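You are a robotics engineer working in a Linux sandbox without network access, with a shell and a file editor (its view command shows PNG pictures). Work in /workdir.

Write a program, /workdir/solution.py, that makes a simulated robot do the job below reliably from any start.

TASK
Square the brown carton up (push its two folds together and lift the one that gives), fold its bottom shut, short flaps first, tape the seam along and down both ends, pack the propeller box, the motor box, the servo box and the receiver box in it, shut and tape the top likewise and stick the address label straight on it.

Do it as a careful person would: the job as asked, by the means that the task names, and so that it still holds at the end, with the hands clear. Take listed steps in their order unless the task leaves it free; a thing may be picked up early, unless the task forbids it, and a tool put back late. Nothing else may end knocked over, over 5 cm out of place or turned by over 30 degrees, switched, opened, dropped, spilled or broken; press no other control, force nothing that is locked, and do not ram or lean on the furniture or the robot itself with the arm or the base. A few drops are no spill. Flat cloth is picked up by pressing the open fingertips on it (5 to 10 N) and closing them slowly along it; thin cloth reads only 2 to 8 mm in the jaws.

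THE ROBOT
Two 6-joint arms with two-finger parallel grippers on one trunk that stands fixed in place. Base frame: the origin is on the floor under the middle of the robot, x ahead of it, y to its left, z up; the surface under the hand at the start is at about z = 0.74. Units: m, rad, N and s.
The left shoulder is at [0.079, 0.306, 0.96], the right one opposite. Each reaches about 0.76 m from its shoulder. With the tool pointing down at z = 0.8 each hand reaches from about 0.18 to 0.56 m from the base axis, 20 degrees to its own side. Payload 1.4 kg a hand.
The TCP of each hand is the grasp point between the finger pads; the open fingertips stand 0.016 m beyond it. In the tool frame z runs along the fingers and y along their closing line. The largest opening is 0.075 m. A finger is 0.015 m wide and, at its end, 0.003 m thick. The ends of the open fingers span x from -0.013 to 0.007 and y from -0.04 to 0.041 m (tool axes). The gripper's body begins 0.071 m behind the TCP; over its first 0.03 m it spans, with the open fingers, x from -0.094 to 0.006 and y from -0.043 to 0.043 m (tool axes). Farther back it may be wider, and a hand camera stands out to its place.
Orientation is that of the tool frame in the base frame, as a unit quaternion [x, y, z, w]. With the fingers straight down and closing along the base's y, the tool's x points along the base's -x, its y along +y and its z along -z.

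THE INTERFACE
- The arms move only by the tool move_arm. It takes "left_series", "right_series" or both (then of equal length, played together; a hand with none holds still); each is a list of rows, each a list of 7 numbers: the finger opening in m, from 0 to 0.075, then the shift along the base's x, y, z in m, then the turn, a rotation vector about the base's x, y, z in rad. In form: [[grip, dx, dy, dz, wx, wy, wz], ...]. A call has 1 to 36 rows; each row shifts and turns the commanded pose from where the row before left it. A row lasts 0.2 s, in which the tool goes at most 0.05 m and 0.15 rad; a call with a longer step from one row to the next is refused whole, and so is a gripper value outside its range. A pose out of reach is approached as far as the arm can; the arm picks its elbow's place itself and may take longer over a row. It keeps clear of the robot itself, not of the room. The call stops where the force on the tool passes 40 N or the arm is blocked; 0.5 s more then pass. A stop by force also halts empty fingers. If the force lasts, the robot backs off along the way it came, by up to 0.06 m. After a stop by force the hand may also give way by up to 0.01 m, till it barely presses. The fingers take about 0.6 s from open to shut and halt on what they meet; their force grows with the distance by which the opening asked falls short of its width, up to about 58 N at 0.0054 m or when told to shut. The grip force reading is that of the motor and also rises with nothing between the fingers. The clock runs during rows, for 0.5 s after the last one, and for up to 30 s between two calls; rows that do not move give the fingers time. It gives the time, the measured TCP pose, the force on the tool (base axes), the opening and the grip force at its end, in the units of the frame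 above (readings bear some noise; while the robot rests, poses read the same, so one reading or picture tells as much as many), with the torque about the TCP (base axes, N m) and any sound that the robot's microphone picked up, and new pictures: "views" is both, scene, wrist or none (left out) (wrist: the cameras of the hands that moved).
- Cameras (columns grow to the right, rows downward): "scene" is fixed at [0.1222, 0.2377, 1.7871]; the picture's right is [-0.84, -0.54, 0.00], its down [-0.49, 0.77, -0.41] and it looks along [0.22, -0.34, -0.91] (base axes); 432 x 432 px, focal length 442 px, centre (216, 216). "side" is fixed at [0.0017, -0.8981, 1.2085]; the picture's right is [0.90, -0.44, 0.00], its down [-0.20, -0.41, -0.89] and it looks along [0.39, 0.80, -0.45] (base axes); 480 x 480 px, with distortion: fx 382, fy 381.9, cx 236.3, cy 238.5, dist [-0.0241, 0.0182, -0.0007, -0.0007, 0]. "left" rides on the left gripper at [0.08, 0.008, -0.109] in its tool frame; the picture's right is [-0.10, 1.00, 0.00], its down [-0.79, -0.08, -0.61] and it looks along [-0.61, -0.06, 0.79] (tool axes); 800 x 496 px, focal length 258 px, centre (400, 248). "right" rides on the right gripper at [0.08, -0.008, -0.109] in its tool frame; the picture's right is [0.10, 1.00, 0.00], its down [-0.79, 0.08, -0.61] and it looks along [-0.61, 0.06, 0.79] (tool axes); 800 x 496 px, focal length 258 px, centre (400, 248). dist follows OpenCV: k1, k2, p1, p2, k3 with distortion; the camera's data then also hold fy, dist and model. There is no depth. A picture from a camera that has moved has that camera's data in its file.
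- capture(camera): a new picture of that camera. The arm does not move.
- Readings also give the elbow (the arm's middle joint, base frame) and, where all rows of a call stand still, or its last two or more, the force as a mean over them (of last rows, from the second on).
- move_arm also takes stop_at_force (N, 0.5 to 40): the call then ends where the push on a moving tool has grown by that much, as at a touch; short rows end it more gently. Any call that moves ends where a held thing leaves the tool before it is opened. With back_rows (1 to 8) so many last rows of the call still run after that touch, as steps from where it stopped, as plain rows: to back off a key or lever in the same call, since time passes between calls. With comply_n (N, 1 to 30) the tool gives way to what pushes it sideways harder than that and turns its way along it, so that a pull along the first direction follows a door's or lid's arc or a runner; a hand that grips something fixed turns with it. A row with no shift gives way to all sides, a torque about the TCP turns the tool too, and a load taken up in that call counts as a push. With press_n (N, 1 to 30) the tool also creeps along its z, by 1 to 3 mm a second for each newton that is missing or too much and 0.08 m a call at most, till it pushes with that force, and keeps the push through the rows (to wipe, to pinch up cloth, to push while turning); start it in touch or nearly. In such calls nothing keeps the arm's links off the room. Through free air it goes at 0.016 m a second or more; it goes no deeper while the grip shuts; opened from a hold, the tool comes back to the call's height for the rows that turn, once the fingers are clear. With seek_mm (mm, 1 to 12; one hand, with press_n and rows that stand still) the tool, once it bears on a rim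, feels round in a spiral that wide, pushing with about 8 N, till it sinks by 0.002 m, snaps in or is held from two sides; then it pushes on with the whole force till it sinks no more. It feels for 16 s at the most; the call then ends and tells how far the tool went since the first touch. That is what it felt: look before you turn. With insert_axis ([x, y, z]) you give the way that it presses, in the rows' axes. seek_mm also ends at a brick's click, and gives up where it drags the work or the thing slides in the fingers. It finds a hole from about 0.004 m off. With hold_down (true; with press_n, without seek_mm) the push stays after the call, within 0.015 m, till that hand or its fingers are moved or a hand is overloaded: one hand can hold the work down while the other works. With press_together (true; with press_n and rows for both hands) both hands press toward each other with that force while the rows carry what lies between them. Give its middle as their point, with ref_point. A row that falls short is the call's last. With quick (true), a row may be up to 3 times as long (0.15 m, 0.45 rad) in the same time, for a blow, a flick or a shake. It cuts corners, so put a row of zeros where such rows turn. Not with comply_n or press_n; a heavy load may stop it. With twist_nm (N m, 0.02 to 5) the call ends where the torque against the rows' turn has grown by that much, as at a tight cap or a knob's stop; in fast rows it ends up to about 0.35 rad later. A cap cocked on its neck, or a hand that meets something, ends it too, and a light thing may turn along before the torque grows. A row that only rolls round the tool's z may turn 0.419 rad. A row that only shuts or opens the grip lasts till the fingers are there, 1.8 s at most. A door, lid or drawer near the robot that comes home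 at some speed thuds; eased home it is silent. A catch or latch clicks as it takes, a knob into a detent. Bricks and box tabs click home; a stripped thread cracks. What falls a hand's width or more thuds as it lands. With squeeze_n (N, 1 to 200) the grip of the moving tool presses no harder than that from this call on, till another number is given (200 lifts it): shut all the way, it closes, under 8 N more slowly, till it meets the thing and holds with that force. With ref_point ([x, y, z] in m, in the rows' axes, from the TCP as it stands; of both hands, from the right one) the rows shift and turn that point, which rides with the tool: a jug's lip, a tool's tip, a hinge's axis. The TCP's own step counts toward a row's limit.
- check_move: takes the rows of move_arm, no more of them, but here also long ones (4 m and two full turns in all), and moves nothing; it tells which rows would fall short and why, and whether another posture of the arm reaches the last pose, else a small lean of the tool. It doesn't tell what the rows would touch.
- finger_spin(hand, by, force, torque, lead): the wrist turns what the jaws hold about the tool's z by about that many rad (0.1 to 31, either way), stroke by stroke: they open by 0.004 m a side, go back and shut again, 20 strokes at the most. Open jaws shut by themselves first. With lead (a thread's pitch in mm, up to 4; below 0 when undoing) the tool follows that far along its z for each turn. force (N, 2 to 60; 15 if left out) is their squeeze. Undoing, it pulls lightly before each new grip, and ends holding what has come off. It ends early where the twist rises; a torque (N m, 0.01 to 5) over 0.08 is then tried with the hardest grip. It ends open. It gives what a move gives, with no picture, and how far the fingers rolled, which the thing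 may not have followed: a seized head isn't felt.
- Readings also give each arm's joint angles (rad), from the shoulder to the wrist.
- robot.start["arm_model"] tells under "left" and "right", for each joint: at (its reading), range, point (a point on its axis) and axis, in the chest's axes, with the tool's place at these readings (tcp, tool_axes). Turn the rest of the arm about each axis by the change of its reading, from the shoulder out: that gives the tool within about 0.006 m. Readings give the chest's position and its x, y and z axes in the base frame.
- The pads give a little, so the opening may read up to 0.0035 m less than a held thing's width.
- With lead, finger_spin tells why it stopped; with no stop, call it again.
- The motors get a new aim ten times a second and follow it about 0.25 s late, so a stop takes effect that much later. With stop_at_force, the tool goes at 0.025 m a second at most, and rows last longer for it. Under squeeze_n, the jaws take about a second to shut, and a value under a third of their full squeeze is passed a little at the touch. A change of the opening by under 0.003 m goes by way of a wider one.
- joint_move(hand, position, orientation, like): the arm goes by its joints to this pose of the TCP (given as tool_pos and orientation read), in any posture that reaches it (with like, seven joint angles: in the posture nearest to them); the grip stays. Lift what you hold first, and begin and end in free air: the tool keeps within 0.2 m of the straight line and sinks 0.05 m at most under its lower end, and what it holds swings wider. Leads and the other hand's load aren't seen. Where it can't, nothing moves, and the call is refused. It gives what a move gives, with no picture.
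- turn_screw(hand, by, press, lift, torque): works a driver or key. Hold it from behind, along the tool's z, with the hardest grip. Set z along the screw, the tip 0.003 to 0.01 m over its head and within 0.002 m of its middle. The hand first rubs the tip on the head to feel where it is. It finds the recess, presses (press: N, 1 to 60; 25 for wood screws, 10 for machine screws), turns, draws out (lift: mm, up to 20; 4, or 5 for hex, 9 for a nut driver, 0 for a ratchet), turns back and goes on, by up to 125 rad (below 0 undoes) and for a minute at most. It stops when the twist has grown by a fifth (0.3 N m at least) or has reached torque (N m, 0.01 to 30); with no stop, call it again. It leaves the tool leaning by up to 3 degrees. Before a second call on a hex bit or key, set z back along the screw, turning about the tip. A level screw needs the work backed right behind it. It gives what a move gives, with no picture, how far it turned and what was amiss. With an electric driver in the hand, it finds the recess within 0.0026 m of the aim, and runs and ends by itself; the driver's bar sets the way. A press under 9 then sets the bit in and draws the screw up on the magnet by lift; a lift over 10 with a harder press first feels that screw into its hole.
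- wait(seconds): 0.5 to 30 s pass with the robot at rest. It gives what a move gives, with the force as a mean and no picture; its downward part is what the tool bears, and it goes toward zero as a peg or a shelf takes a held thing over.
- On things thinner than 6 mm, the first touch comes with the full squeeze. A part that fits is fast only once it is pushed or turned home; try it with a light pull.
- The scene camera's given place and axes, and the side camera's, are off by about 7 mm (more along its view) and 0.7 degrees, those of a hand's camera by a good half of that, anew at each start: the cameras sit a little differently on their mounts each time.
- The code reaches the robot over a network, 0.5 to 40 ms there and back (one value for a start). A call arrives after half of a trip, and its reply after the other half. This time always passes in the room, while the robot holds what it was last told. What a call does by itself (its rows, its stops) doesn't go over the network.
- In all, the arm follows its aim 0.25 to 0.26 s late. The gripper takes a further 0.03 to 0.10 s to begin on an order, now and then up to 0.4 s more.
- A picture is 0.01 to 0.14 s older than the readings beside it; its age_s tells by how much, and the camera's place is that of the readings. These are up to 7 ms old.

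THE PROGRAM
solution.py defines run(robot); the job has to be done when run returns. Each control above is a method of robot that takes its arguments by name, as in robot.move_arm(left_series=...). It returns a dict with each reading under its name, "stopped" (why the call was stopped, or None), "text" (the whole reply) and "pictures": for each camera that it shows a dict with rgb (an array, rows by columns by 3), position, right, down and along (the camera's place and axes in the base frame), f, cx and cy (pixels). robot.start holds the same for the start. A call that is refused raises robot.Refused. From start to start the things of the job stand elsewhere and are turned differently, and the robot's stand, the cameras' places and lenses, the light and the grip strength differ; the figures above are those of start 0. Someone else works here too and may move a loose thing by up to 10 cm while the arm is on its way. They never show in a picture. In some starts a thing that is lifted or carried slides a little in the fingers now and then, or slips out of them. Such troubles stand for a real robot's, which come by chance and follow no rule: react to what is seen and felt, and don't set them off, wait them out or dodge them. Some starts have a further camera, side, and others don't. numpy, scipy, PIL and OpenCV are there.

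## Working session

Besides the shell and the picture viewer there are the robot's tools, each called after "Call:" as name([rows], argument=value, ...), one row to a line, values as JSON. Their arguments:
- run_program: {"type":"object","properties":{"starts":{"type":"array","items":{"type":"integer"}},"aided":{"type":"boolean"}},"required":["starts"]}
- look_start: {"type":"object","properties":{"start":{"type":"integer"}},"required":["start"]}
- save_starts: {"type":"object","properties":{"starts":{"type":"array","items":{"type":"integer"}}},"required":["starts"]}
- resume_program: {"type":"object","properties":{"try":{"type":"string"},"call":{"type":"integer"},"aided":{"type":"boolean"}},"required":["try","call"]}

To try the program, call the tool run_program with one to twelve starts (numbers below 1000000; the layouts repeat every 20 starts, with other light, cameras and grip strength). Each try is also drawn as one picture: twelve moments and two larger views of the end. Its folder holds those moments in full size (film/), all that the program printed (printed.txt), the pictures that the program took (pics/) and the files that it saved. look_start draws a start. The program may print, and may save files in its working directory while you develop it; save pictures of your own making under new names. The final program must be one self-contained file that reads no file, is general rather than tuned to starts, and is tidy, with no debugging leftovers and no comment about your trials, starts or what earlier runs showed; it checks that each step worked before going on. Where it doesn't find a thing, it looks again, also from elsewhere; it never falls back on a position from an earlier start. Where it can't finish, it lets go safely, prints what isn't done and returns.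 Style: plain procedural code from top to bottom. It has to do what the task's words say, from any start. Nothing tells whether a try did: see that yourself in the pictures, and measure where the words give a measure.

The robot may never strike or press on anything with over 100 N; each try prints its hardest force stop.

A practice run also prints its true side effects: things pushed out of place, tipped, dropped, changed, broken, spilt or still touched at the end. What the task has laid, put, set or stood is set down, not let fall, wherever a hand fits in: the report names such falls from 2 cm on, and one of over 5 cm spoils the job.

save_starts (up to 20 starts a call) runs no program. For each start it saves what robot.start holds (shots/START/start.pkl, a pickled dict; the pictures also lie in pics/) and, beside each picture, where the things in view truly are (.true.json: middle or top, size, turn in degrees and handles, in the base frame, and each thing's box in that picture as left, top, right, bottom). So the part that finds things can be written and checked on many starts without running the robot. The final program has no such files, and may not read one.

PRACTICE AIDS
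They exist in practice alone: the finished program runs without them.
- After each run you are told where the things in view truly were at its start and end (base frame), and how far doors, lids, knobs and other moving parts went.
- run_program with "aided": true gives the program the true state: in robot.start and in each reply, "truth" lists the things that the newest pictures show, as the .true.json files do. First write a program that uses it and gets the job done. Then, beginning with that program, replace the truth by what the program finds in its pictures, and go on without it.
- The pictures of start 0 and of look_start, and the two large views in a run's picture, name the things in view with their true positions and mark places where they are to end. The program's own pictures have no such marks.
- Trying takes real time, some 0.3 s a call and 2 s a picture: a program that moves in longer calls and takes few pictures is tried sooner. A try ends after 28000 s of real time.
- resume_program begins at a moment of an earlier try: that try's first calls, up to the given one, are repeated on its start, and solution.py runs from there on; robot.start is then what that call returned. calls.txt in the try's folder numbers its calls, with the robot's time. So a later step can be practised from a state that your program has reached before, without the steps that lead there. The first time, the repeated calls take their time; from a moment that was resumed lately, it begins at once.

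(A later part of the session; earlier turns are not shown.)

```bash
cd /workdir/dev; cat see.py carry.py
```

```text
from survey import *

BOXES = {"propeller box": ("yellow", (0.14, 0.036, 0.034)), "motor box": ("red", (0.052, 0.052, 0.04)),
         "servo box": ("blue", (0.066, 0.042, 0.036)), "receiver box": ("green", (0.072, 0.044, 0.026))}
ROLL, ROLLER, HANDLE = np.array([0.033, 0.0096, 0]), np.array([0.138, -0.0525, 0]), -0.0178
GUN_HEIGHT, LABEL_HEIGHT = 0.029, 0.075
END = LONG / 2 + BOARD
SIDES = (-X, X, Y, -Y)


def box_corners(size):
    return np.multiply(size, (-0.5, -0.5, 0)), np.multiply(size, (0.5, 0.5, 1))


def box_faces(lo, hi):
    return cuboid(lo, hi)[[[0, 1, 3, 2], [4, 5, 7, 6], [0, 1, 5, 4], [2, 3, 7, 6], [0, 2, 6, 4], [1, 3, 7, 5]]]


def gun_faces():
    """The red parts of the gun, its handle and hub. x runs along the handle toward the roll, z up from the lying gun's middle."""
    hub = ROLL + 0.025 * Z
    rim = [hub + rot(Z, a) @ (0.0357 * X) for a in range(0, 361, 15)]
    return np.vstack([box_faces((-0.1535, HANDLE - 0.0098, -0.013), (-0.026, HANDLE + 0.0098, 0.013)), [[hub, *rim[k:k + 3]] for k in range(0, 24, 2)]])


def label_faces():
    """The label round its middle. x runs away from the tab that stands out of the feeder."""
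    return np.array([[[-0.057, -0.038, 0], [0.057, -0.038, 0], [0.057, 0.038, 0], [-0.057, 0.038, 0]]])


def thing_blocks(name, T, size=None):
    """What a thing takes up when it lies on the table at T."""
    if name in BOXES:
        return [block(T, *box_corners(size))]
    if name == "label":
        return [block(T, (-0.034, -0.06, 0), (0.088, 0.06, LABEL_HEIGHT)), block(T, (-0.057, -0.038, LABEL_HEIGHT - 0.002), (0, 0.038, LABEL_HEIGHT))]
    return [block(T, (-0.022, -0.045, 0), (0.087, 0.064, 0.058)), block(T, (0.06, -0.066, 0), (0.153, 0, 0.056)),
            block(T, (-0.154, HANDLE - 0.011, 0), (-0.02, HANDLE + 0.011, 0.046))]


def note(name, T, size=None):
    S["things"][name] = T, size
    S["world"][name] = thing_blocks(name, T, size)


def spot(name, views, near, span):
    """Look for a thing on the table in these views, within span of near. Notes it and tells whether it is there."""
    if name in BOXES:
        colour, (a, b, c) = BOXES[name]
        sizes = sorted({(a, b, c), (a, c, b), (b, c, a)}, key=lambda size: size != S["things"].get(name, (None, (a, b, c)))[1])
        shapes = [(box_faces(*box_corners(size)), size, range(-45, 45, 15) if size[0] == size[1] else range(-90, 90, 15)) for size in sizes if size[2] < 0.08]
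    elif name == "label":
        colour, shapes = "white", [(label_faces() + LABEL_HEIGHT * Z, None, range(-80, 81, 10))]
    else:
        colour, shapes = "red", [(gun_faces() + GUN_HEIGHT * Z, None, range(-180, 180, 10))]
    alike = corners_of(S["world"].get({"motor box": "gun", "gun": "motor box"}.get(name), []))
    views = [dict(view, hidden=view["hidden"] | paint(view, alike, 3)) for view in views]
    found = []
    for faces, size, yaws in shapes:
        yaws = np.radians(yaws) + near[2]
        place, score = match(views, colour, faces, match(views, colour, faces, near, span, yaws)[0], 0.03, yaws)
        place, share, doubt = fit_shape(views, colour, lambda x: apply(frame(*x), faces), place, [0.02, 0.02, 0.3])
        DBG[0]("spot", name, place, score, share, doubt)
        if score > 0.35 and share > 0.55 and (doubt < (0.004, 0.004, 0.08)).all():
            found.append((share - 0.15 * bool(found), frame(*place), size))
        if share > 0.7:
            break
    if found:
        note(name, *max(found, key=lambda f: f[0])[1:])
    return bool(found)


def vantage(hand, target, distance, elsewhere=0, facing=Z):
    """A pose from which the hand's camera sees the target, which faces that way."""
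    chance, clear, home = np.random.default_rng(elsewhere), gauge(hand), joints(hand, parking(hand))[0]
    now, best = (aimed(hand) @ S["mount"][hand])[:3, 3], (-np.inf, parking(hand))
    for azimuth, slope, roll, down, far in chance.uniform([0, 20, 0, 14, 0.85], [360, 60, 360, 28, 1.25], (400, 5)):
        d = rot(Z, azimuth) @ rot(Y, slope) @ Z * distance * far
        if unit(d) @ facing > 0.5 and np.linalg.norm(target + d - now) > 0.12 * bool(elsewhere):
            T = pose(target + d, aim(-d, Z) @ rot(Z, roll) @ rot(X, -down)) @ inv(S["mount"][hand])
            q, room = joints(hand, T)
            if room > 0.15:
                score = min(clear(*balls(hand, q, OPEN)).min(), 0.06) - 0.006 * np.linalg.norm(q - home)
                best = max(best, (score, T), key=lambda b: b[0])
    return best[1]


def find(names, near):
    """Look for these things round a place, and again from elsewhere and farther off till they are found."""
    for k, side in enumerate((0, 0, 0.2, -0.2, 0.45, -0.45)):
        target = np.array([near[0], np.clip(near[1] + side, -0.6, 0.4), TABLE])
        hand = HANDS[int(target[1] < -0.08)]
        travel(hand, vantage(hand, target, 0.3 + 0.02 * k, k))
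        views = [look(hand)]
        park(hand)
        views.insert(0, look("scene"))
        names = [name for name in names if not spot(name, views, np.r_[target[:2], 0], 0.3)]
        if not names:
            return
    raise Trouble(f"the {names[0]} is not found")


def carton_faces(x):
    """The carton's walls and flaps. x holds its place, its shear, the angles of its upper and its lower flaps, and whether it lies.

    The flaps come in the order near, far, left, right. A lying carton has its upper flaps away from the robot."""
    faces, lying = [], round(x[12])
    for n, upper, lower in zip(SIDES, x[4:8], x[8:12]):
        middle, edge = n * (WIDE / 2 + BOARD, END, 0), np.abs(n[[1, 0, 2]]) * (WIDE / 2 + BOARD, END, 0)
        faces.append([middle + s * edge + z * HIGH / 2 * Z for s, z in ((-1, -1), (1, -1), (1, 1), (-1, 1))])
        for s, angle in ((1, upper), (-1, lower)):
            over = BOARD * np.sin(angle) ** 2 * abs(n[0])
            root, out = middle + s * (HIGH / 2 + over) * Z, (FLAP + over) * (s * np.cos(angle) * Z - np.sin(angle) * n)
            faces.append([root - 0.96 * edge, root + 0.96 * edge, root + 0.96 * edge + out, root - 0.96 * edge + out])
    faces = np.array(faces) @ np.array([[np.cos(x[3]), np.sin(x[3]), 0], Y, Z]) * (1, 1 - 0.026 * np.sin(x[3]) ** 2, 1)
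    middle = WIDE / 2 * np.cos(x[3]) + BOARD if lying else rim_height(x) - HIGH / 2
    return apply(frame(*x[:3]) @ pose(middle * Z, rot(Y, 90 * lying)), faces)


def rim_height(x):
    return HIGH + (BOARD if x[8] > 0.8 else FLAP)


def carton_frame():
    """The carton's frame on the table, and the height of its upper hinges when it stands."""
    return frame(*S["carton"][:3]), rim_height(S["carton"])


def shear():
    return np.degrees(S["carton"][3])


def flaps():
    return np.degrees(S["carton"][4:8])


def lying():
    return S["carton"][12] > 0.5


def expect(place=None, shear=None, upper=None, lower=None, lying=None):
    """Change what is believed of the carton (angles in degrees), and what it takes up."""
    x = S["carton"] = S["carton"].copy()
    for part, value, scale in ((x[:3], place, 1), (x[3:4], shear, DEGREE), (x[4:8], upper, DEGREE), (x[8:12], lower, DEGREE), (x[12:], lying, 1)):
        part[:] = part if value is None else np.multiply(value, scale)
    S["guesses"].insert(0, x)
    S["world"]["carton"] = [block(pose(q.mean(0), aim(np.cross(q[1] - q[0], q[3] - q[0]), q[1] - q[0])), -half, half)
                            for q in carton_faces(x) for half in [np.r_[np.linalg.norm(q[[1, 3]] - q[0], axis=1), BOARD] / 2]]


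def fit_carton(views, x, search):
    """Fit the carton to these views, beginning at x or, with search, at the place round it that suits the first view best."""
    shut = np.abs(x[4:12] - np.pi / 2) < 0.02
    spread = np.r_[0.03, 0.03, 0.2, (0.3 if shut.any() else 10) * DEGREE, np.where(shut, 0.1, [12] * 4 + [2] * 4) * DEGREE, 0.001]
    if search:
        faces = carton_faces(np.r_[0, 0, 0, x[3:]]) - TABLE * Z
        x = np.r_[match(views[:1], "brown", faces, x[:3], 0.18, x[2] + np.radians(np.arange(-42, 43, 6)))[0], x[3:]]
    return fit_shape(views, "brown", carton_faces, x, spread)


def see_carton():
    """Measure the carton from three sides, and tell which of the states expected of it since the last look it is in. Gives the views."""
    for k in range(3):
        for hand in HANDS:
            travel(hand, vantage(hand, np.r_[S["carton"][:2], TABLE + 0.08], 0.38, k))
        views, best = [look(hand) for hand in HANDS], (None, 0)
        park(*HANDS)
        views.insert(0, look("scene"))
        for search in (False, True):
            for x in S["guesses"]:
                if best[1] < 0.85 - 0.1 * search:
                    fit = fit_carton(views, x, search)
                    DBG[0]("guess", x, *fit)
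                    best = fit if fit[1] > best[1] + 0.03 else best
        DBG[0]("carton", *best)
        if best[1] > 0.55:
            S["carton"], S["guesses"] = best[0], []
            expect()
            return views
    raise Trouble("the carton is not found as it should be")


def check_unmoved():
    """Make sure that no bare table shows where the carton should be."""
    view = look("scene")
    inside = cv2.erode(paint(view, carton_faces(S["carton"])), np.ones((5, 5))) > view["hidden"]
    bare = cv2.morphologyEx((inside & (tint(view, "table")[..., 1] > 0.5)).astype(np.uint8), cv2.MORPH_OPEN, np.ones((3, 3))).sum()
    DBG[0]("bare", bare)
    require(bare < 80, "the carton has moved")
from see import *

WORK_GRIP = (0, -10, 0)
GUN_BALLS = np.array([*[[*(ROLL + rot(Z, a) @ (0.028 * X)), 0.031] for a in range(0, 360, 60)], [*ROLLER, 0.029], [0.1, -0.03, 0, 0.029],
                      [0.07, -0.03, 0, 0.029], [-0.005, -0.025, -0.015, 0.022], [-0.005, 0.003, -0.015, 0.022],
                      *[[h, HANDLE, 0, 0.018] for h in (-0.138, -0.105, -0.072, -0.04)]])


def hold_pose(name, size, flip, lean, tilt):
    """The tool's pose on a box or the gun that lies at the origin."""
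    if name == "gun":
        point = [-0.075 if flip else -0.052, HANDLE, GUN_HEIGHT - 0.003]
    else:
        point = [0, 0, max(size[2] - 0.008, 0.024 + 0.0004 * abs(tilt))]
    return pose(point, rot(Z, flip) @ rot(X, tilt) @ rot(Y, lean) @ aim(-Z, X))


def opening_for(name, size):
    return OPEN if name == "gun" else min(OPEN, size[1] + 0.026)


def holds(hand, name, T, size, flips=None, leans=(0, 8, -8), tilts=(0, 6, -6), room=0.06, also=()):
    """The holds (flip, lean, tilt) by which the hand gets at the thing at T, the best first."""
    distance, found = gauge(hand, ("table", name, *HANDS), also), []
    for flip in flips or range(0, 360, 90 if size and size[0] == size[1] else 180):
        for lean in leans:
            for tilt in tilts:
                low = T @ hold_pose(name, size, flip, lean, tilt)
                (q, below), (_, above) = joints(hand, low), joints(hand, shifted(low, 0.05 * Z))
                clear = distance(*balls(hand, q, opening_for(name, size))).min() if min(below, above) > room else -1
                if clear > 0.002:
                    found.append((abs(lean) / 2 + abs(tilt) - 500 * min(clear, 0.025) - 20 * min(below, 0.3), flip, lean, tilt))
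                    break
    return [hold[1:] for hold in sorted(found)]


def ready_holds(name, T, size, later=False):
    """The holds by which the right hand can take a thing to work with it: now, or later, with the carton open on its work spot."""
    carton = block(frame(*S["places"]["work"]), (-0.095, -0.13, 0), (0.095, 0.13, 0.19))
    return holds("right", name, T, size, *[[v] for v in WORK_GRIP] * (name == "gun"), room=0.14 if later else 0.06, also=[carton] * later)


def footprint(name, size):
    """Points on the outline of a thing that lies at the origin."""
    rims = [c[[0, 2, 6, 4]] for c in corners_of(thing_blocks(name, np.eye(4), size))]
    return np.vstack([np.linspace(rim, np.roll(rim, 1, 0), 4)[1:].reshape(-1, 3) for rim in rims]) + 0.02 * Z


def clear_of_stand(points):
    """How far a thing with these points lies in front of the robot's stand, whose beam hangs low over the table."""
    return np.where(np.abs(points[..., 1]) < BEAM[-1, 1] + 0.02, points[..., 0] - BEAM[-1, 0], 1).min(-1)


def zones_for(name):
    """The room that a thing has to leave free: that kept for the carton and the hands and, unless it is the gun, for the gun at work."""
    return S["zones"] + [block(frame(*S["places"]["work"]), (-0.04, -0.2, 0), (0.04, 0.17, 0.1))] * (name != "gun")


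def free_spots(name, size):
    """Poses on the table where a thing is clear of everything and of the room kept for the carton, the handiest first."""
    distance, rim, found = clearance(world_without("table", name) + zones_for(name)), footprint(name, size), []
    spots = np.array([[x, y, TABLE] for x in np.arange(0.2, 0.62, 0.02) for y in np.arange(-0.7, 0.45, 0.02)])
    spots = spots[np.linalg.norm(spots[:, :2] - BASE["right"][:2], axis=1) < 0.62]
    for yaw in np.radians(range(-20, 91, 10) if name == "gun" else range(0, 180, 30)):
        points = spots[:, None] + rim @ turn(yaw * Z).T
        inside = -(points[..., :2] @ S["edges"][:, :2].T + S["edges"][:, 2]).max((1, 2))
        keep = (inside > (-0.02 if name == "gun" else 0.01)) & (clear_of_stand(points) > 0.02)
        clear = distance(points[keep].reshape(-1, 3)).reshape(-1, len(rim)).min(1)
        far = np.maximum(np.linalg.norm(spots[keep, :2] - BASE["right"][:2], axis=1), 0.44)
        cost = far / 3 - np.minimum(clear, 0.05) - np.minimum(inside[keep], 0.03) + 0.02 * np.linalg.norm(spots[keep] - S["things"][name][0][:3, 3], axis=1)
        found += [(c, x, y, yaw) for c, (x, y, _), room in zip(cost, spots[keep], clear) if room > 0.015]
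    return [frame(*spot[1:]) for spot in sorted(found)]


def holding(hand):
    """The name of what the hand holds. Notes it as lost if the jaws have shut on nothing."""
    if hand in S["held"] and gap(hand) < 0.012:
        name = S["held"].pop(hand)[0]
        S["things"][name] = frame(*measured(hand)[:2, 3], 0), S["things"][name][1]
        S["load"][hand] = NO_LOAD
    return S["held"].get(hand, [None])[0]


def where(name):
    """A thing's pose on the table and its size; it is looked for first if it was lost."""
    if name not in S["world"]:
        find([name], S["things"][name][0][:2, 3])
    return S["things"][name]


def take(hand, name, hold):
    """Pick a thing up by this hold. Tells whether it still lay there when the hand came."""
    T, size = S["things"][name]
    grip = hold_pose(name, size, *hold)
    above = shifted(T @ grip, 0.05 * Z)
    lead = hover(hand, above, opening_for(name, size))
    if not spot(name, [look(hand)], place_of(T), 0.04):
        del S["world"][name]
        return False
    off, turned = apart(T, S["things"][name][0])
    if off > 0.015 or turned > 0.2 or S["things"][name][1] != size:
        return False
    low = S["things"][name][0] @ grip
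    go(hand, shifted(low, lead + 0.035 * Z), speed=0.08)
    lead = settle({hand: shifted(low, 0.035 * Z)})[hand]
    go(hand, shifted(low, lead), speed=0.08)
    lead = settle({hand: low})[hand]
    go(hand, aimed(hand), grip=0, squeeze_n=200 if name == "gun" else 20)
    DBG[0]("shut", name, gap(hand))
    if abs(gap(hand) - (size[1] if size else 0.023)) > 0.007:
        go(hand, aimed(hand), aimed(hand), aimed(hand), grip=opening_for(name, size))
        raise Trouble(f"the jaws have missed the {name}")
    del S["world"][name]
    if name == "gun":
        load = GUN_BALLS + (0, 0, GUN_HEIGHT, 0)
    else:
        load = np.array([[x * (size[0] - size[1]), 0, size[2] / 2, 0.6 * size[1]] for x in np.linspace(-0.5, 0.5, 4)])
    grip = hold_pose(name, size, *hold[:2], 0)
    S["held"][hand], S["load"][hand] = (name, hold, grip), np.c_[apply(inv(grip), load[:, :3]), load[:, 3]]
    out = (0.02 - clear_of_stand(apply(S["things"][name][0], footprint(name, size))).clip(max=0.02)) * X
    go(hand, *[shifted(low, lead + d) for d in (0.005 * Z, out + 0.005 * Z, out + 0.05 * Z)], speed=0.08)
    require(holding(hand), f"the {name} has slipped out")
    return True


def release(hand, low, lead):
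    """Lower what the hand holds till the tool is at low, and open the jaws. Gives the hand's lead."""
    name = holding(hand)
    require(name, f"the {hand} hand has lost its load")
    go(hand, shifted(low, lead + 0.008 * Z), speed=0.06)
    lead = settle({hand: shifted(low, 0.008 * Z)})[hand]
    go(hand, shifted(low, lead - 0.003 * (name == "gun") * Z), speed=0.04)
    go(hand, aimed(hand), aimed(hand), aimed(hand), grip=min(OPEN, gap(hand) + (0.03 if name == "gun" else 0.013)))
    del S["held"][hand]
    S["load"][hand] = NO_LOAD
    return lead


def put(hand, T, hold=None):
    """Set what the hand holds down on the table at T."""
    name, taken, grip = S["held"][hand]
    size = S["things"][name][1]
    low = T @ (grip if name == "gun" and not hold else hold_pose(name, size, *(hold or taken)))
    above = shifted(low, 0.05 * Z)
    release(hand, low, hover(hand, above))
    note(name, T, size)
    go(hand, shifted(above, 0.02 * Z), speed=0.1)


def put_away(hand):
    """Set what the hand holds down where it lay, or on a free spot if it cannot go there."""
    name, hold, grip = S["held"][hand]
    (T, size), distance = S["things"][name], clearance(world_without("table"))
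    rim = apply(T, footprint(name, size))
    for goal in [T] * bool(min(distance(rim).min(), clear_of_stand(rim)) > 0.015) + free_spots(name, size):
        if holds(hand, name, goal, size, *[[v] for v in hold], room=0.03):
            return put(hand, goal)
    raise Trouble(f"there is no place to put the {name}")


def plan_move(name, for_work):
    """A hand, its hold on a thing, a free spot and the hold there. The right hand can take it up there for work, if may or must be."""
    T, size = where(name)
    tilts = (0, 6, -6) if name == "gun" else (0, 8, -8, 16, -16, 24, -24)
    takes = [(hand, hold) for hand in HANDS for hold in holds(hand, name, T, size, None, (0, 10, -10, 20, -20), tilts)[:4]]
    spots = free_spots(name, size)
    for handy, most in ((True, 8), (True, 24), (for_work, 24)):
        for goal in spots:
            if not handy or ready_holds(name, goal, size, True):
                for hand, hold in takes:
                    puts = abs(hold[2]) <= most and holds(hand, name, goal, size, hold[:1] * (name == "gun"), hold[1:2], tilts[:1 + 2 * (name != "gun")])
                    if puts:
                        return hand, hold, goal, puts[0]
    raise Trouble(f"there is no place to put the {name}")


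def move(name, for_work):
    """Take a thing to a free spot."""
    for _ in range(4):
        hand, hold, goal, there = plan_move(name, for_work)
        DBG[0]("move", name, hand, hold, place_of(goal), there)
        if take(hand, name, hold):
            put(hand, goal, there)
            if not spot(name, [look(hand)], place_of(goal), 0.06):
                del S["world"][name]
            return park(hand)
    raise Trouble(f"the {name} is never where it was")


def fetch(name):
    """Get a thing into the right hand, ready for work, by way of a handier spot if need be."""
    for _ in range(6):
        if holding("right") == name:
            return
        options = ready_holds(name, *where(name))
        if options:
            take("right", name, options[0])
        else:
            move(name, True)
    raise Trouble(f"the {name} cannot be picked up")
```

```bash
cd /workdir/dev; cat handle.py flaps.py
```

```text
from carry import *

FINGERS = 0.045
OUTER, INNER = TIP - FINGERS / 2 * Y, TIP + FINGERS / 2 * Y
FOLD = LONG / 2 + 0.002


def bed():
    """The frame of the wall on which the lying carton rests."""
    return carton_frame()[0] @ pose(WIDE / 2 * np.sin(S["carton"][3]) * Y)


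def expect_opened(B, angle):
    """Believe that the carton lies on the wall at B with its side walls raised to this angle."""
    expect(place_of(B @ pose(-WIDE / 2 * np.cos(angle * DEGREE) * Y)), 90 - angle)


def leaning(B, y, z, lean, part=TIP, pitch=0):
    """The tool's pose with this part at y and z over the bed, its fingers leaning to the left and pitched ahead."""
    R = rot(X, lean) @ rot(Y, -pitch) @ aim(-Z, -X)
    return B @ pose([0, y, z] - R @ part, R)


def at_folds(B, angle, off=0, heights=(0, 0)):
    """The left fingertips at the fold on the table and the right ones at the fold that gives, raised to this angle."""
    at = lambda *values: np.interp(angle, [35, 60, 80, 90], values)
    _, y, z = rot(X, -angle) @ ((at(0, 0.002, 0.007, 0.011) - WIDE) * Y) - (FOLD + off) * Y
    return [leaning(B, FOLD + off, heights[0], at(-16, -24, -32, -32), TIP, S["pitch"][0]),
            leaning(B, y, z + heights[1], at(30, 26, 16, 12), OUTER, S["pitch"][1] * at(1, 0.5, 0, 0))]


def choose_pitches(places):
    """Pitch each hand as little as keeps it clear of things and in reach at these beds and angles."""
    def merit(k, pitch):
        S["pitch"] = pitch, pitch
        hand, poses = HANDS[k], [joints(HANDS[k], at_folds(B, angle, 0.012)[k]) for B, angle in places]
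        clear = min(gauge(hand, ("table", "carton", *HANDS))(*balls(hand, q, k * FINGERS)).min() for q, _ in poses)
        return min(clear, 0.015) + 0.1 * min(0.12, *[room for _, room in poses]) - 0.0001 * abs(pitch)

    S["pitch"] = [max(range(-24, 31, 6), key=lambda pitch: merit(k, pitch)) for k in (0, 1)]
    DBG[0]("pitch", S["pitch"])


def push_folds(steps, heights, lead, speed):
    """Push the folds together through these steps of bed, angle, force and the two hands' lifts."""
    poses = []
    for B, angle, push, lifts in steps:
        left, right = (shifted(T, lead[h]) for h, T in zip(HANDS, at_folds(B, angle, 0, np.add(heights, lifts))))
        poses.append((bearing("left", left, -push * B[:3, 1] - 2 * Z * (not np.ravel(lifts)[0])), bearing("right", right, push * B[:3, 1] + Z * (angle > 5), OUTER)))
    go_both(*zip(*poses), speed=speed, spin=0.2)


def meet_folds(B, angle, height):
    """Feel for the table beside the folds and bring the fingertips to them. Gives the fingertips' heights and the hands' leads."""
    def lower(off, heights, speed):
        goals = dict(zip(HANDS, at_folds(B, angle, off, heights)))
        go_both(*[[shifted(goals[h], lead[h])] for h in HANDS], speed=speed)
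        return goals

    lead = {h: hover(h, T, grip) for h, T, grip in zip(HANDS, at_folds(B, angle, 0.012, (0.05, 0.05)), (0, FINGERS))}
    check_unmoved()
    lead = settle(lower(0.012, (0.014, 0.014), 0.06))
    lower(0.012, (-0.007, 0 if angle else -0.007), 0.03)
    heights = np.array([fingertip(measured("left"))[2] - TABLE, 0 if angle else apply(measured("right"), OUTER)[2] - TABLE + height])
    DBG[0]("table", heights - (0, height))
    lead = settle(lower(0.004, heights, 0.04), 0.0008)
    return heights, {h: lead[h] + side * 0.002 * B[:3, 1] for h, side in zip(HANDS, (-1, 1))}


def drag(goal):
    """Slide the flat carton to this place."""
    start, end = bed(), frame(*goal) @ pose(WIDE / 2 * Y)
    choose_pitches([(start, 0), (end, 0)])
    heights, lead = meet_folds(start, 0, 0.003)
    push_folds([(start, 0, 4, 0), (start, 0, 10, 0)], heights, lead, 0.04)
    expect(goal)
    push_folds([(end, 0, 10, 0), (end, 0, 0, 0)], heights, lead, 0.04)
    go_both(*zip(at_folds(end, 0, 0.012, heights + 0.004), at_folds(end, 0, 0.012, (0.05, 0.05))), speed=0.06)
    see_carton()


def on_top(B, angle, height, push=0):
    """The right fingertip on the upper wall, near its right end."""
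    _, y, z = rot(X, -angle) @ (-WIDE * Y) + [0, 0.04 - LONG / 2, 0.007 + height]
    return bearing("right", leaning(B, y, z, 4, INNER), -push * Z, INNER)


def bend_over(B, angle):
    """Press on the upper wall, take it along far past square and hold it there, so that the creases come to rest square."""
    go("right", on_top(B, angle, 0, 12), speed=0.04)
    height = (apply(measured("right"), INNER) - apply(on_top(B, angle, 0), INNER))[2]
    DBG[0]("height", height)
    expect_opened(B, 90)
    if max(apart(aimed("left"), parking("left"))) > 0.03:
        go("left", *[leaning(B, FOLD + y, z, -32, TIP, S["pitch"][0]) for y, z in ((0.02, 0.02), (0.035, 0.1))], speed=0.1)
        park("left")
    for angles, seconds in ((np.linspace(angle, 135, 8), 10), (np.linspace(135, 91, 7), 2)):
        go("right", *[on_top(B, a, height, np.interp(a, [105, 130], [11, 5])) for a in angles], speed=0.08)
        DBG[0]("show", "bent")
        pause(seconds)
    go("right", on_top(B, 91, height), on_top(B, 91, 0.05), speed=0.05)
    see_carton()


def bend_again():
    """Set the creases of a carton that stands open but not square."""
    B, angle = bed(), 90 - shear()
    hover("right", on_top(B, angle, 0.03), FINGERS)
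    check_unmoved()
    bend_over(B, angle)


def open_up(shift, height):
    """Push the folds together and lift the one that gives, shift the carton to the right as it stands open, and set its creases."""
    B, angle = bed(), 0 if shear() > 80 else 90 - shear()
    moved, reached = lambda part: B @ pose(-part * shift * Y), max(30, angle + 5)
    choose_pitches([(B, angle), (B, 60), (moved(1), 90)])
    heights, lead = meet_folds(B, angle, height)
    push_folds([(B, angle, 4, 0)], heights, lead, 0.05)
    if angle < 20:
        push_folds([(B, angle, 24, 0)], heights, lead, 0.05)
        push_folds([(B, angle, 24, (0, 0.012))], heights, lead, 0.03)
    heights[1], lead = 0.003, {h: np.zeros(3) for h in HANDS}
    push_folds([(B, a, push, 0) for a, push in ((8, 20), (12, 16), (20, 12)) if a > angle] + [(B, reached, 11 - reached / 15, 0)], heights, lead, 0.06)
    sunk = (apply(measured("right"), OUTER) - apply(at_folds(B, reached)[1], OUTER)) @ B[:3, 1]
    DBG[0]("sunk", sunk)
    require(sunk < 0.012, "the fold does not give")
    expect_opened(B, 30)
    push_folds([(B, max(a, reached), push, 0) for a, push in ((45, 6), (60, 4))], heights, lead, 0.06)
    push_folds([(moved(part), max(a, reached), push, 0.012) for part, a, push in ((0, 62, 4), (0.5, 70, 3), (1, 80, 2))], heights, lead, 0.06)
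    expect_opened(moved(1), 55)
    push_folds([(moved(1), 90, 2, 0.004)], heights, lead, 0.06)
    bend_over(moved(1), 90)


def clamp_axes(lean, pitch):
    n = rot(Y, pitch) @ Z
    b = np.radians(lean)
    return aim(n * np.sin(b) - Y * np.cos(b), n * np.cos(b) + Y * np.sin(b))


def clamp_and_carry(goal, tumble):
    """Take the carton by its ends and set it down at goal; with tumble, a quarter turn over, away from the robot."""
    start, before, shut = S["carton"][:3], 90 * lying(), flaps()[0] > 80
    corners = cuboid((-0.0885, -END, -0.0545 if S["carton"][8] > 0.8 else -0.136), (0.0885, END, 0.0545 if shut else 0.136))
    grasp, push = (-0.022 * Z, 14) if shut else (0 * Z, 12)
    lead, twist = np.zeros((2, 3)), np.zeros(3)

    def hands(t, lift, off=0):
        """From t = -1 to 0 the carton swings toward its new yaw, from 0 to 1 it goes to the goal."""
        F = frame(*(start + max(t, 0) * (goal - start))[:2], np.interp(t, [-1, 0, 1], [start[2], min(start[2], goal[2]), goal[2]]))
        yaw, tipped = np.degrees(place_of(F)[2]), 90 * max(t, 0) * tumble
        turned = rot(Y, before + tipped)
        middle = (lift - (corners @ turned[2]).min()) * Z + turned @ grasp
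        return (F @ tip(middle + (END + 0.0045 + off) * Y, clamp_axes(33, pitch + tipped)),
                tip(apply(F, middle - (END + 0.003 + off) * Y), axes(max(76, yaw + 55), min(58, 66 - yaw / 2), 80)), F[:3, 1])

    def carry(steps, force, speed):
        poses = [(bearing("left", pose(L[:3, 3] + lead[0], turn(twist) @ L[:3, :3]), -force * a), bearing("right", shifted(R, lead[1]), force * a))
                 for L, R, a in (hands(*step) for step in steps)]
        go_both(*zip(*poses), speed=speed, spin=5 * speed)
        L, R, a = hands(*steps[-1])
        miss = np.array([fingertip(T) - fingertip(measured(h)) for h, T in zip(HANDS, (L, R))])
        lead[:] += 0.6 * (miss - np.outer(miss @ a, a))
        twist[:] += 0.6 * rotvec(L[:3, :3] @ measured("left")[:3, :3].T)
        DBG[0]("carry", steps[-1], miss, (miss[0] - miss[1]) @ a)

    for pitch in range(122, 155, 4) if tumble else (180,):
        if min(joints("left", hands(t, 0, off)[0])[1] for t, off in ((-1, 0.025), (0, 0))) > 0.1:
            break
    ahead = {h: hover(h, T, OPEN * (h == "left")) for h, T in zip(HANDS, hands(-1, 0, 0.025))}
    check_unmoved()
    go_both(*[[shifted(T, ahead[h])] for h, T in zip(HANDS, hands(-1, 0, -0.003))], speed=0.04)
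    carry([(-1, 0)], push, 0.04)
    if tumble and lying():
        expect(goal, -shear(), *np.degrees(S["carton"][[[9, 8, 10, 11], [5, 4, 6, 7]]]), False)
    else:
        expect(goal, lying=tumble or lying())
    carry([(-1, 0.02), (-0.5, 0.02), (0, 0.02)], push, 0.06)
    for part in np.linspace(0, 1, 10)[1:].reshape(3, 3):
        carry([(t, 0.025) for t in part], push, 0.08)
    carry([(1, 0.016)], push, 0.04)
    carry([(1, 0.007)], push, 0.04)
    carry([(1, 0.005)], 0, 0.04)
    go_both(*zip(hands(1, 0.005, 0.03)[:2]), speed=0.06)
    see_carton()


def pinch_pose(hand, F, top, off=0, bent=1):
    """The jaws round the upright short flap on this hand's side."""
    side, lean, slant = (1, 22, 18) if hand == "left" else (-1, 0, 38)
    return F @ pose([0, side * (LONG + BOARD) / 2, top + off] + rot(X, -lean * bent) @ (0.066 * Z), rot(X, -lean) @ axes(0, slant))


def set_square(goal):
    """Take the standing carton by its short flaps and set it down square at goal."""
    start, (F, top) = S["carton"][:3], carton_frame()
    lead = {h: hover(h, pinch_pose(h, F, top, 0.06, 0.3), OPEN) for h in HANDS}
    check_unmoved()

    def hands(*steps, **options):
        go_both(*[[shifted(pinch_pose(h, frame(*(start + t * (goal - start))), top, off, bent), lead[h]) for t, off, bent in steps] for h in HANDS], **options)

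    hands((0, 0, 0.3), speed=0.1)
    go("right", aimed("right"), grip=0, squeeze_n=200)
    hands((0, 0, 1), grips={"left": 0.02}, speed=0.04)
    go("left", aimed("left"), grip=0, squeeze_n=200)
    DBG[0]("pinched", np.array([gap(h) for h in HANDS]))
    require(min(gap(h) for h in HANDS) > 0.0008, "the jaws have missed a short flap")
    expect(goal, 0)
    hands(*[(t, 0.012, 1) for t in np.linspace(0, 1, 5)], speed=0.06, spin=0.3)
    lead = settle({h: pinch_pose(h, frame(*goal), top, 0.012) for h in HANDS})
    hands((1, -0.001, 1), speed=0.04)
    go("left", aimed("left"), grip=0.02)
    hands((1, -0.001, 0), speed=0.04)
    hands((1, -0.001, 0), grips={h: 0.06 for h in HANDS})
    hands((1, 0.06, 0), speed=0.1)
    see_carton()
from handle import *


def on_flap(top, n, angle, out, along, off=0):
    """The point over the flap of the wall that faces n, that far out from its hinge, and the flap's outer normal."""
    up, normal = (rot(np.cross(n, Z), angle) @ v for v in (Z, n))
    hinge = n * (WIDE / 2, LONG / 2, 0) + (top - BOARD * abs(n[1])) * Z
    return hinge + out * up + along * np.abs(np.cross(n, Z)) + (BOARD + 0.004 + off) * normal, normal


def short_pose(hand, F, top, angle, off=0, push=0):
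    at = lambda *values: np.interp(angle, [0, 45, 90, 150], values)
    if hand == "left":
        n, along, R = Y, 0, axes(at(-105, -95, -90, -90), at(55, 45, 35, 22), at(40, 20, 0, 0))
    else:
        n, along, R = -Y, -0.01, axes(at(34, 39, 44, 50), at(55, 35, 22, 5), at(80, 50, 20, 0))
    p, normal = on_flap(top, n, angle, at(0.062, 0.062, 0.06, 0.052), along, off)
    return bearing(hand, F @ tip(p, R), -push * F[:3, :3] @ normal)


def long_pose(hand, F, top, angle, off=0, push=0):
    at = lambda *values: np.interp(angle, [0, 45, 90], values)
    if hand == "left":
        n, along, R = X, 0.07, axes(at(-114, -112, -110), at(68, 60, 52), at(-80, -45, -10))
    else:
        n, along, R = -X, 0.06, axes(at(15, 35, 32), at(36, 32, 32), at(92, 100, 95))
    p, normal = on_flap(top, n, angle, 0.06, along, off)
    return bearing(hand, F @ tip(p, R), -push * F[:3, :3] @ normal)


def lying_pose(F, top, height):
    """The right hand lies across both short flaps: its fingertips on the left one, its heel on the right one."""
    at = lambda *values: np.interp(height, [0, 0.035], values)
    return F @ tip([at(-0.023, -0.006), 0.062, top - 0.002 + height], axes(at(79, 84), 42 - 120 * height, 180))


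def hinge_pose(F, top, angle, off=0):
    """The left hand's jaws round the left edge of the far long flap, which stands at this angle."""
    return F @ pose([(WIDE + BOARD) / 2, 0, top], rot(Y, -angle)) @ pose([0, 0.103 + off, 0.06 + off / 3], axes(-90, 62))


def over_pose(hand, F, top, angle, off=0, push=0):
    """The right hand reaches over the near long flap and bears down on the far one."""
    return bearing(hand, F @ tip(on_flap(top, X, angle, 0.055, -0.06, off)[0], axes(60, 20)), -push * Z)


def to_flap(hand, place, F, top, angle=0):
    hover(hand, place(hand, F, top, angle, 0.02), 0)


def bend(place, F, top, push, speed=0.06, **angles):
    """Take each hand named through its flap's angles."""
    play({h: route(h, [place(h, F, top, a, 0, push * min(1, a / 30)) for a in angles[h]], speed) for h in angles})


def fold_short(most, rest):
    """Bend the short flaps in, beyond flat as far as there is room, so that their creases set."""
    F, top = carton_frame()
    for hand in HANDS[::-1]:
        to_flap(hand, short_pose, F, top)
    check_unmoved()
    expect(upper=(0, 0, *rest))
    bend(short_pose, F, top, 3, **{h: np.linspace(0, a, 10) for h, a in zip(HANDS, most)})
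    pause(10)
    bend(short_pose, F, top, 0, 0.09, **{h: np.linspace(a, 45, 5)[1:] for h, a in zip(HANDS, most)})
    see_carton()


def start_long(F, top):
    """Get the long flaps over short flaps that spring up: the right hand keeps these down till a long flap does."""
    far = flaps()[1]
    lead = hover("left", hinge_pose(F, top, far, 0.05), 0.04)
    check_unmoved()
    go("left", shifted(hinge_pose(F, top, far), lead), speed=0.06)
    lead = settle({"left": hinge_pose(F, top, far)})["left"]
    go("left", aimed("left"), grip=0, squeeze_n=200)
    DBG[0]("pinched", gap("left"))
    require(gap("left") > 0.0008, "the jaws have missed the far flap")
    go("left", shifted(hinge_pose(F, top, 0), lead), speed=0.05, spin=0.3)
    ahead = hover("right", lying_pose(F, top, 0.1), 0)
    go("right", *[shifted(lying_pose(F, top, height), ahead) for height in (0.035, 0)], speed=0.06)
    settle({"right": lying_pose(F, top, 0)})
    DBG[0]("show", "lying")
    go("left", *[shifted(hinge_pose(F, top, a), lead) for a in (12, 24, 35)], speed=0.05, spin=0.3)
    go("right", shifted(lying_pose(F, top, 0), 0.1 * Z), speed=0.08)
    go("left", *[shifted(hinge_pose(F, top, a), lead) for a in (50, 65)], speed=0.05, spin=0.3)
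    expect(upper=(0, 65, 88, 88))
    to_flap("right", over_pose, F, top, 62)
    bend(over_pose, F, top, 1, right=(64,))
    DBG[0]("show", "far")
    go("left", aimed("left"), aimed("left"), grip=0.022)
    go("left", shifted(hinge_pose(F, top, 65, 0.05), lead), speed=0.08)
    bend(over_pose, F, top, 8, right=(75, 90))
    expect(upper=(0, 88, 88, 88))
    to_flap("left", long_pose, F, top, 90)
    bend(long_pose, F, top, 12, left=(90,))
    DBG[0]("show", "ready")
    go("right", over_pose("right", F, top, 90, 0.03), speed=0.08)
    to_flap("right", long_pose, F, top)
    bend(long_pose, F, top, 5, right=(0, 10, 20, 35, 50, 70, 90))


def fold_long(springy):
    """Bend the long flaps down over the short ones and hold them there till their creases set."""
    F, top = carton_frame()
    if springy:
        start_long(F, top)
    else:
        for hand in HANDS[::-1]:
            to_flap(hand, long_pose, F, top)
        check_unmoved()
        bend(long_pose, F, top, 5, **{h: (0, 10, 20, 35, 50, 70, 90) for h in HANDS})
    DBG[0]("show", "both")
    expect(upper=(52, 52, 88, 88))
    pause(25)
    bend(long_pose, F, top, 0, 0.09, **{h: (75, 60, 45, 30) for h in HANDS})
    see_carton()
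```

```bash
cd /workdir/dev; cat tape.py pack.py
```

```text
from flaps import *

TAIL = 0.052


def gun_grip():
    """The tool's pose relative to the middle of the gun that it holds."""
    return shifted(S["held"]["right"][2], -GUN_HEIGHT * Z)


def gun_at(F, y, z, angle):
    """The gun's pose with its roller here in the seam's plane and its handle raised by this angle from the way it goes."""
    R = rot(X, angle) @ np.column_stack([-Y, Z, -X])
    return F @ pose([0, y, z] - R @ ROLLER, R)


def flaps_held(F, top, height, push=0):
    return bearing("left", F @ tip([0, 0.075, top + BOARD + 0.004 + height], axes(-90, 42, 0)), -push * Z)


def carton_held(F, top, height, push=0):
    return bearing("left", F @ tip([0.05, 0.035, top + BOARD + 0.004 + height], axes(-120, 45, -35)), push * (0.15 * F[:3, 1] - Z))


def press_down(place, F, top, opening, push):
    """Lower the left hand onto the carton's top till it bears on it with this force."""
    lead = hover("left", place(F, top, 0.06), opening)
    go("left", *[shifted(place(F, top, h, p), lead) for h, p in ((0.035, 0), (0.015, 4), (0, 5), (0, push))], speed=0.05)


def let_up(place, F, top):
    go("left", place(F, top, 0.01), place(F, top, 0.05), speed=0.1)
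    park("left")


def roller_aim(F, y, z, facing, angle, push, off=0):
    """The aim that presses the roller on this point of the carton, whose normal is tilted to the left by facing."""
    roller, middle = apply(inv(gun_grip()), [ROLLER, ROLL])
    normal = rot(X, -facing) @ Z
    T = gun_at(F, *([y, z] + (0.012 + off) * normal[1:]), angle) @ gun_grip()
    T = bearing("right", shifted(T, F[:3, :3] @ S["lead"]), 4.5 * Z, middle)
    return bearing("right", T, -push * F[:3, :3] @ normal, roller)


def roll(F, *steps, speed=0.04):
    """Take the roller through these steps, keeping it over the seam. Gives its place on the carton."""
    go("right", *[roller_aim(F, *step) for step in steps], speed=speed, spin=0.4)
    require(holding("right"), "the gun has slipped out")
    now = apply(inv(F) @ measured("right") @ inv(gun_grip()), ROLLER)
    S["lead"][0] -= 0.6 * now[0]
    DBG[0]("roll", steps[-1], now, S["lead"])
    return now


def tape_on(F, top):
    """Hold the flaps shut, start the tape on the right end and roll it up over the edge onto them."""
    up, start = top + BOARD, top + BOARD - TAIL
    lead = S["lead"] = np.zeros(3)
    travel("right", roller_aim(F, -END, start, -90, 120, 0, 0.04))
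    check_unmoved()
    press_down(flaps_held, F, top, 0.06, 13)
    lead[2] = start - roll(F, (-END, start, -90, 120, 0, 0.018))[2]
    roll(F, (-END, start, -90, 120, 0, 0.008))
    roll(F, (-END, start, -90, 120, 8))
    DBG[0]("show", "tape starts")
    wall = roll(F, (-END, up - 0.02, -90, 120, 8))[1]
    require(any(roll(F, (-END, up + rise, -90, 112, 7))[1] > wall + 0.014 for rise in (-0.006, 0, 0.006, 0.012, 0.018, 0.024)),
            "the roller does not climb onto the carton")
    lead[2] = 0
    roll(F, (-END + 0.02, up, 0, 100, 0, 0.004))
    roll(F, (-END + 0.02, up, 0, 95, 0, -0.003), (-END + 0.024, up, 0, 90, 9))
    roll(F, (-0.07, up, 0, 82, 9))
    require(roll(F, (-0.04, up, 0, 80, 9))[1] > -0.07, "the roller does not run along the seam")
    expect(upper=90)
    let_up(flaps_held, F, top)


def tape_off(F, top):
    """Roll the tape on to the left end and down it, and cut it there."""
    up, low = top + BOARD, 26 if top > 0.15 else 34
    roll(F, (0.02, up, 0, 60, 9))
    S["lead"][1] = 0.08 - roll(F, (0.08, up, 0, low, 8))[1]
    press_down(carton_held, F, top, 0, 18)
    level = roll(F, (0.095, up, 0, low, 8))[2]
    require(any(roll(F, (END + beyond, up, 0, low, 7))[2] < level - 0.012 for beyond in (-0.008, 0, 0.008, 0.016, 0.024)), "the roller does not leave the top")
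    edge, S["lead"][1] = level - 0.012, 0
    S["lead"][2] = edge - 0.024 - roll(F, (END, edge - 0.024, 90, low, 0, 0.004))[2]
    roll(F, (END, edge - 0.024, 90, low, 0, -0.004), (END, edge - 0.028, 90, low, 8), speed=0.03)
    roll(F, (END, edge - 0.04, 90, low, 8), speed=0.03)
    roll(F, (END, edge - TAIL, 90, low, 8), speed=0.03)
    DBG[0]("show", "tape down")
    roll(F, (END, edge - TAIL, 90, low, 0, 0.004))
    let_up(carton_held, F, top)
    roll(F, (END, edge - TAIL, 90, 66, 1))
    roll(F, (END, up - 0.04, 90, 66, 0, 0.06), (END, up + 0.06, 90, 70, 0, 0.06), speed=0.1)


def tape_share(views, points, across, normal):
    """How much of this line, on a face with this normal, is redder than the card on both sides, or None if the views show too little."""
    strips, votes = points + np.array([-0.058, 0, 0.058])[:, None, None] * across, np.zeros(len(points))
    for view in views:
        if unit(view["T"][:3, 3] - points.mean(0)) @ normal > 0.45:
            redness = table_map(view, "redness", strips)
            if redness[::2].any():
                votes += (redness[1] != 0) * np.where(redness[1] > np.median(redness[::2][redness[::2] != 0]) + 0.025, 1, -0.9)
    return (votes[votes != 0] > 0).mean() if (votes != 0).mean() > 0.6 else None


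def taped():
    """Look whether tape runs along the seam and down both ends."""
    views, (F, top) = see_carton(), carton_frame()
    stretches = [("right", np.linspace([0, -0.11, 0], [0, 0.11, 0], 24), Z)]
    stretches += [(hand, np.linspace([0, s * END, -0.012], [0, s * END, -0.03], 8), s * F[:3, 1]) for hand, s in zip(HANDS, (1, -1))]
    for hand, points, normal in stretches:
        points = apply(F, points + (top + BOARD) * Z)
        for k in range(4):
            share = tape_share(views, points, F[:3, 0], normal)
            DBG[0]("taped", normal, share)
            if (share or 0) > 0.7:
                break
            if k == 3 or (k and share is not None):
                return False
            travel(hand, vantage(hand, points.mean(0), 0.24, k, normal))
            views.append(look(hand))
            park(hand)
    return True


def tape_seam():
    fetch("gun")
    F, top = carton_frame()
    tape_on(F, top)
    tape_off(F, top)
    put_away("right")
    require(taped(), "the tape does not cover the seam and both ends")
from tape import *

LANES = {"propeller box": 0.036, "motor box": -0.024, "servo box": -0.024, "receiver box": 0.036}


def in_carton(name):
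    """Look into the carton for this box."""
    F, top = carton_frame()
    travel("right", F @ pose([0, -0.008, 0.25], rot(Y, -12) @ aim(-Z, -Y)))
    for view in (look("right"), look("scene")):
        mouth = paint(view, [apply(F, cuboid((-WIDE / 2, -LONG / 2, top), (WIDE / 2, LONG / 2, top)))])
        far = np.linalg.norm(view["T"][:3, 3] - F[:3, 3])
        area = (tint(view, BOXES[name][0])[..., 1] > 0.5)[mouth > view["hidden"]].sum() * (far / view["f"]) ** 2
        DBG[0]("inside", name, area)
        if area > 0.0005:
            return True
    return False


def stow(name):
    """Put a box into the carton, on what is in its lane. The hand only just fits the carton's length."""
    fetch(name)
    F, lane, size = carton_frame()[0], LANES[name], S["things"][name][1]
    floor = 2 * BOARD + sum(S["things"][other][1][2] for other in S["packed"] if LANES[other] == lane)
    depth = apply(inv(S["held"]["right"][2]), cuboid(*box_corners(size)))[:, 2].max()
    tilt = 0 if lane < 0 else 10 if floor < 0.02 else 5
    at = lambda y, z, tilt=tilt: F @ pose([lane, -y, z], rot(Y, -tilt) @ aim(-Z, -Y))
    above, entry, low = at(0.008, 0.25, 12), at(0.008, 0.125), at(-0.014, floor + depth + 0.0003 * tilt + 0.001)
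    lead = hover("right", above)
    require(holding("right"), f"the {name} has slipped out")
    check_unmoved()
    go("right", shifted(at(0.008, 0.18), lead), shifted(entry, lead), speed=0.1)
    lead = settle({"right": entry})["right"]
    go("right", shifted(at(-0.014, 0.1), lead), speed=0.06)
    lead = release("right", low, lead)
    go("right", *[shifted(T, lead) for T in (at(-0.014, 0.1), entry, at(0.008, 0.18), above)], speed=0.1)


def pack(name):
    if holding("right") or name in S["world"] or not in_carton(name):
        stow(name)
        require(in_carton(name), f"the {name} is not in the carton")
    S["packed"].append(name)
    see_carton()
```

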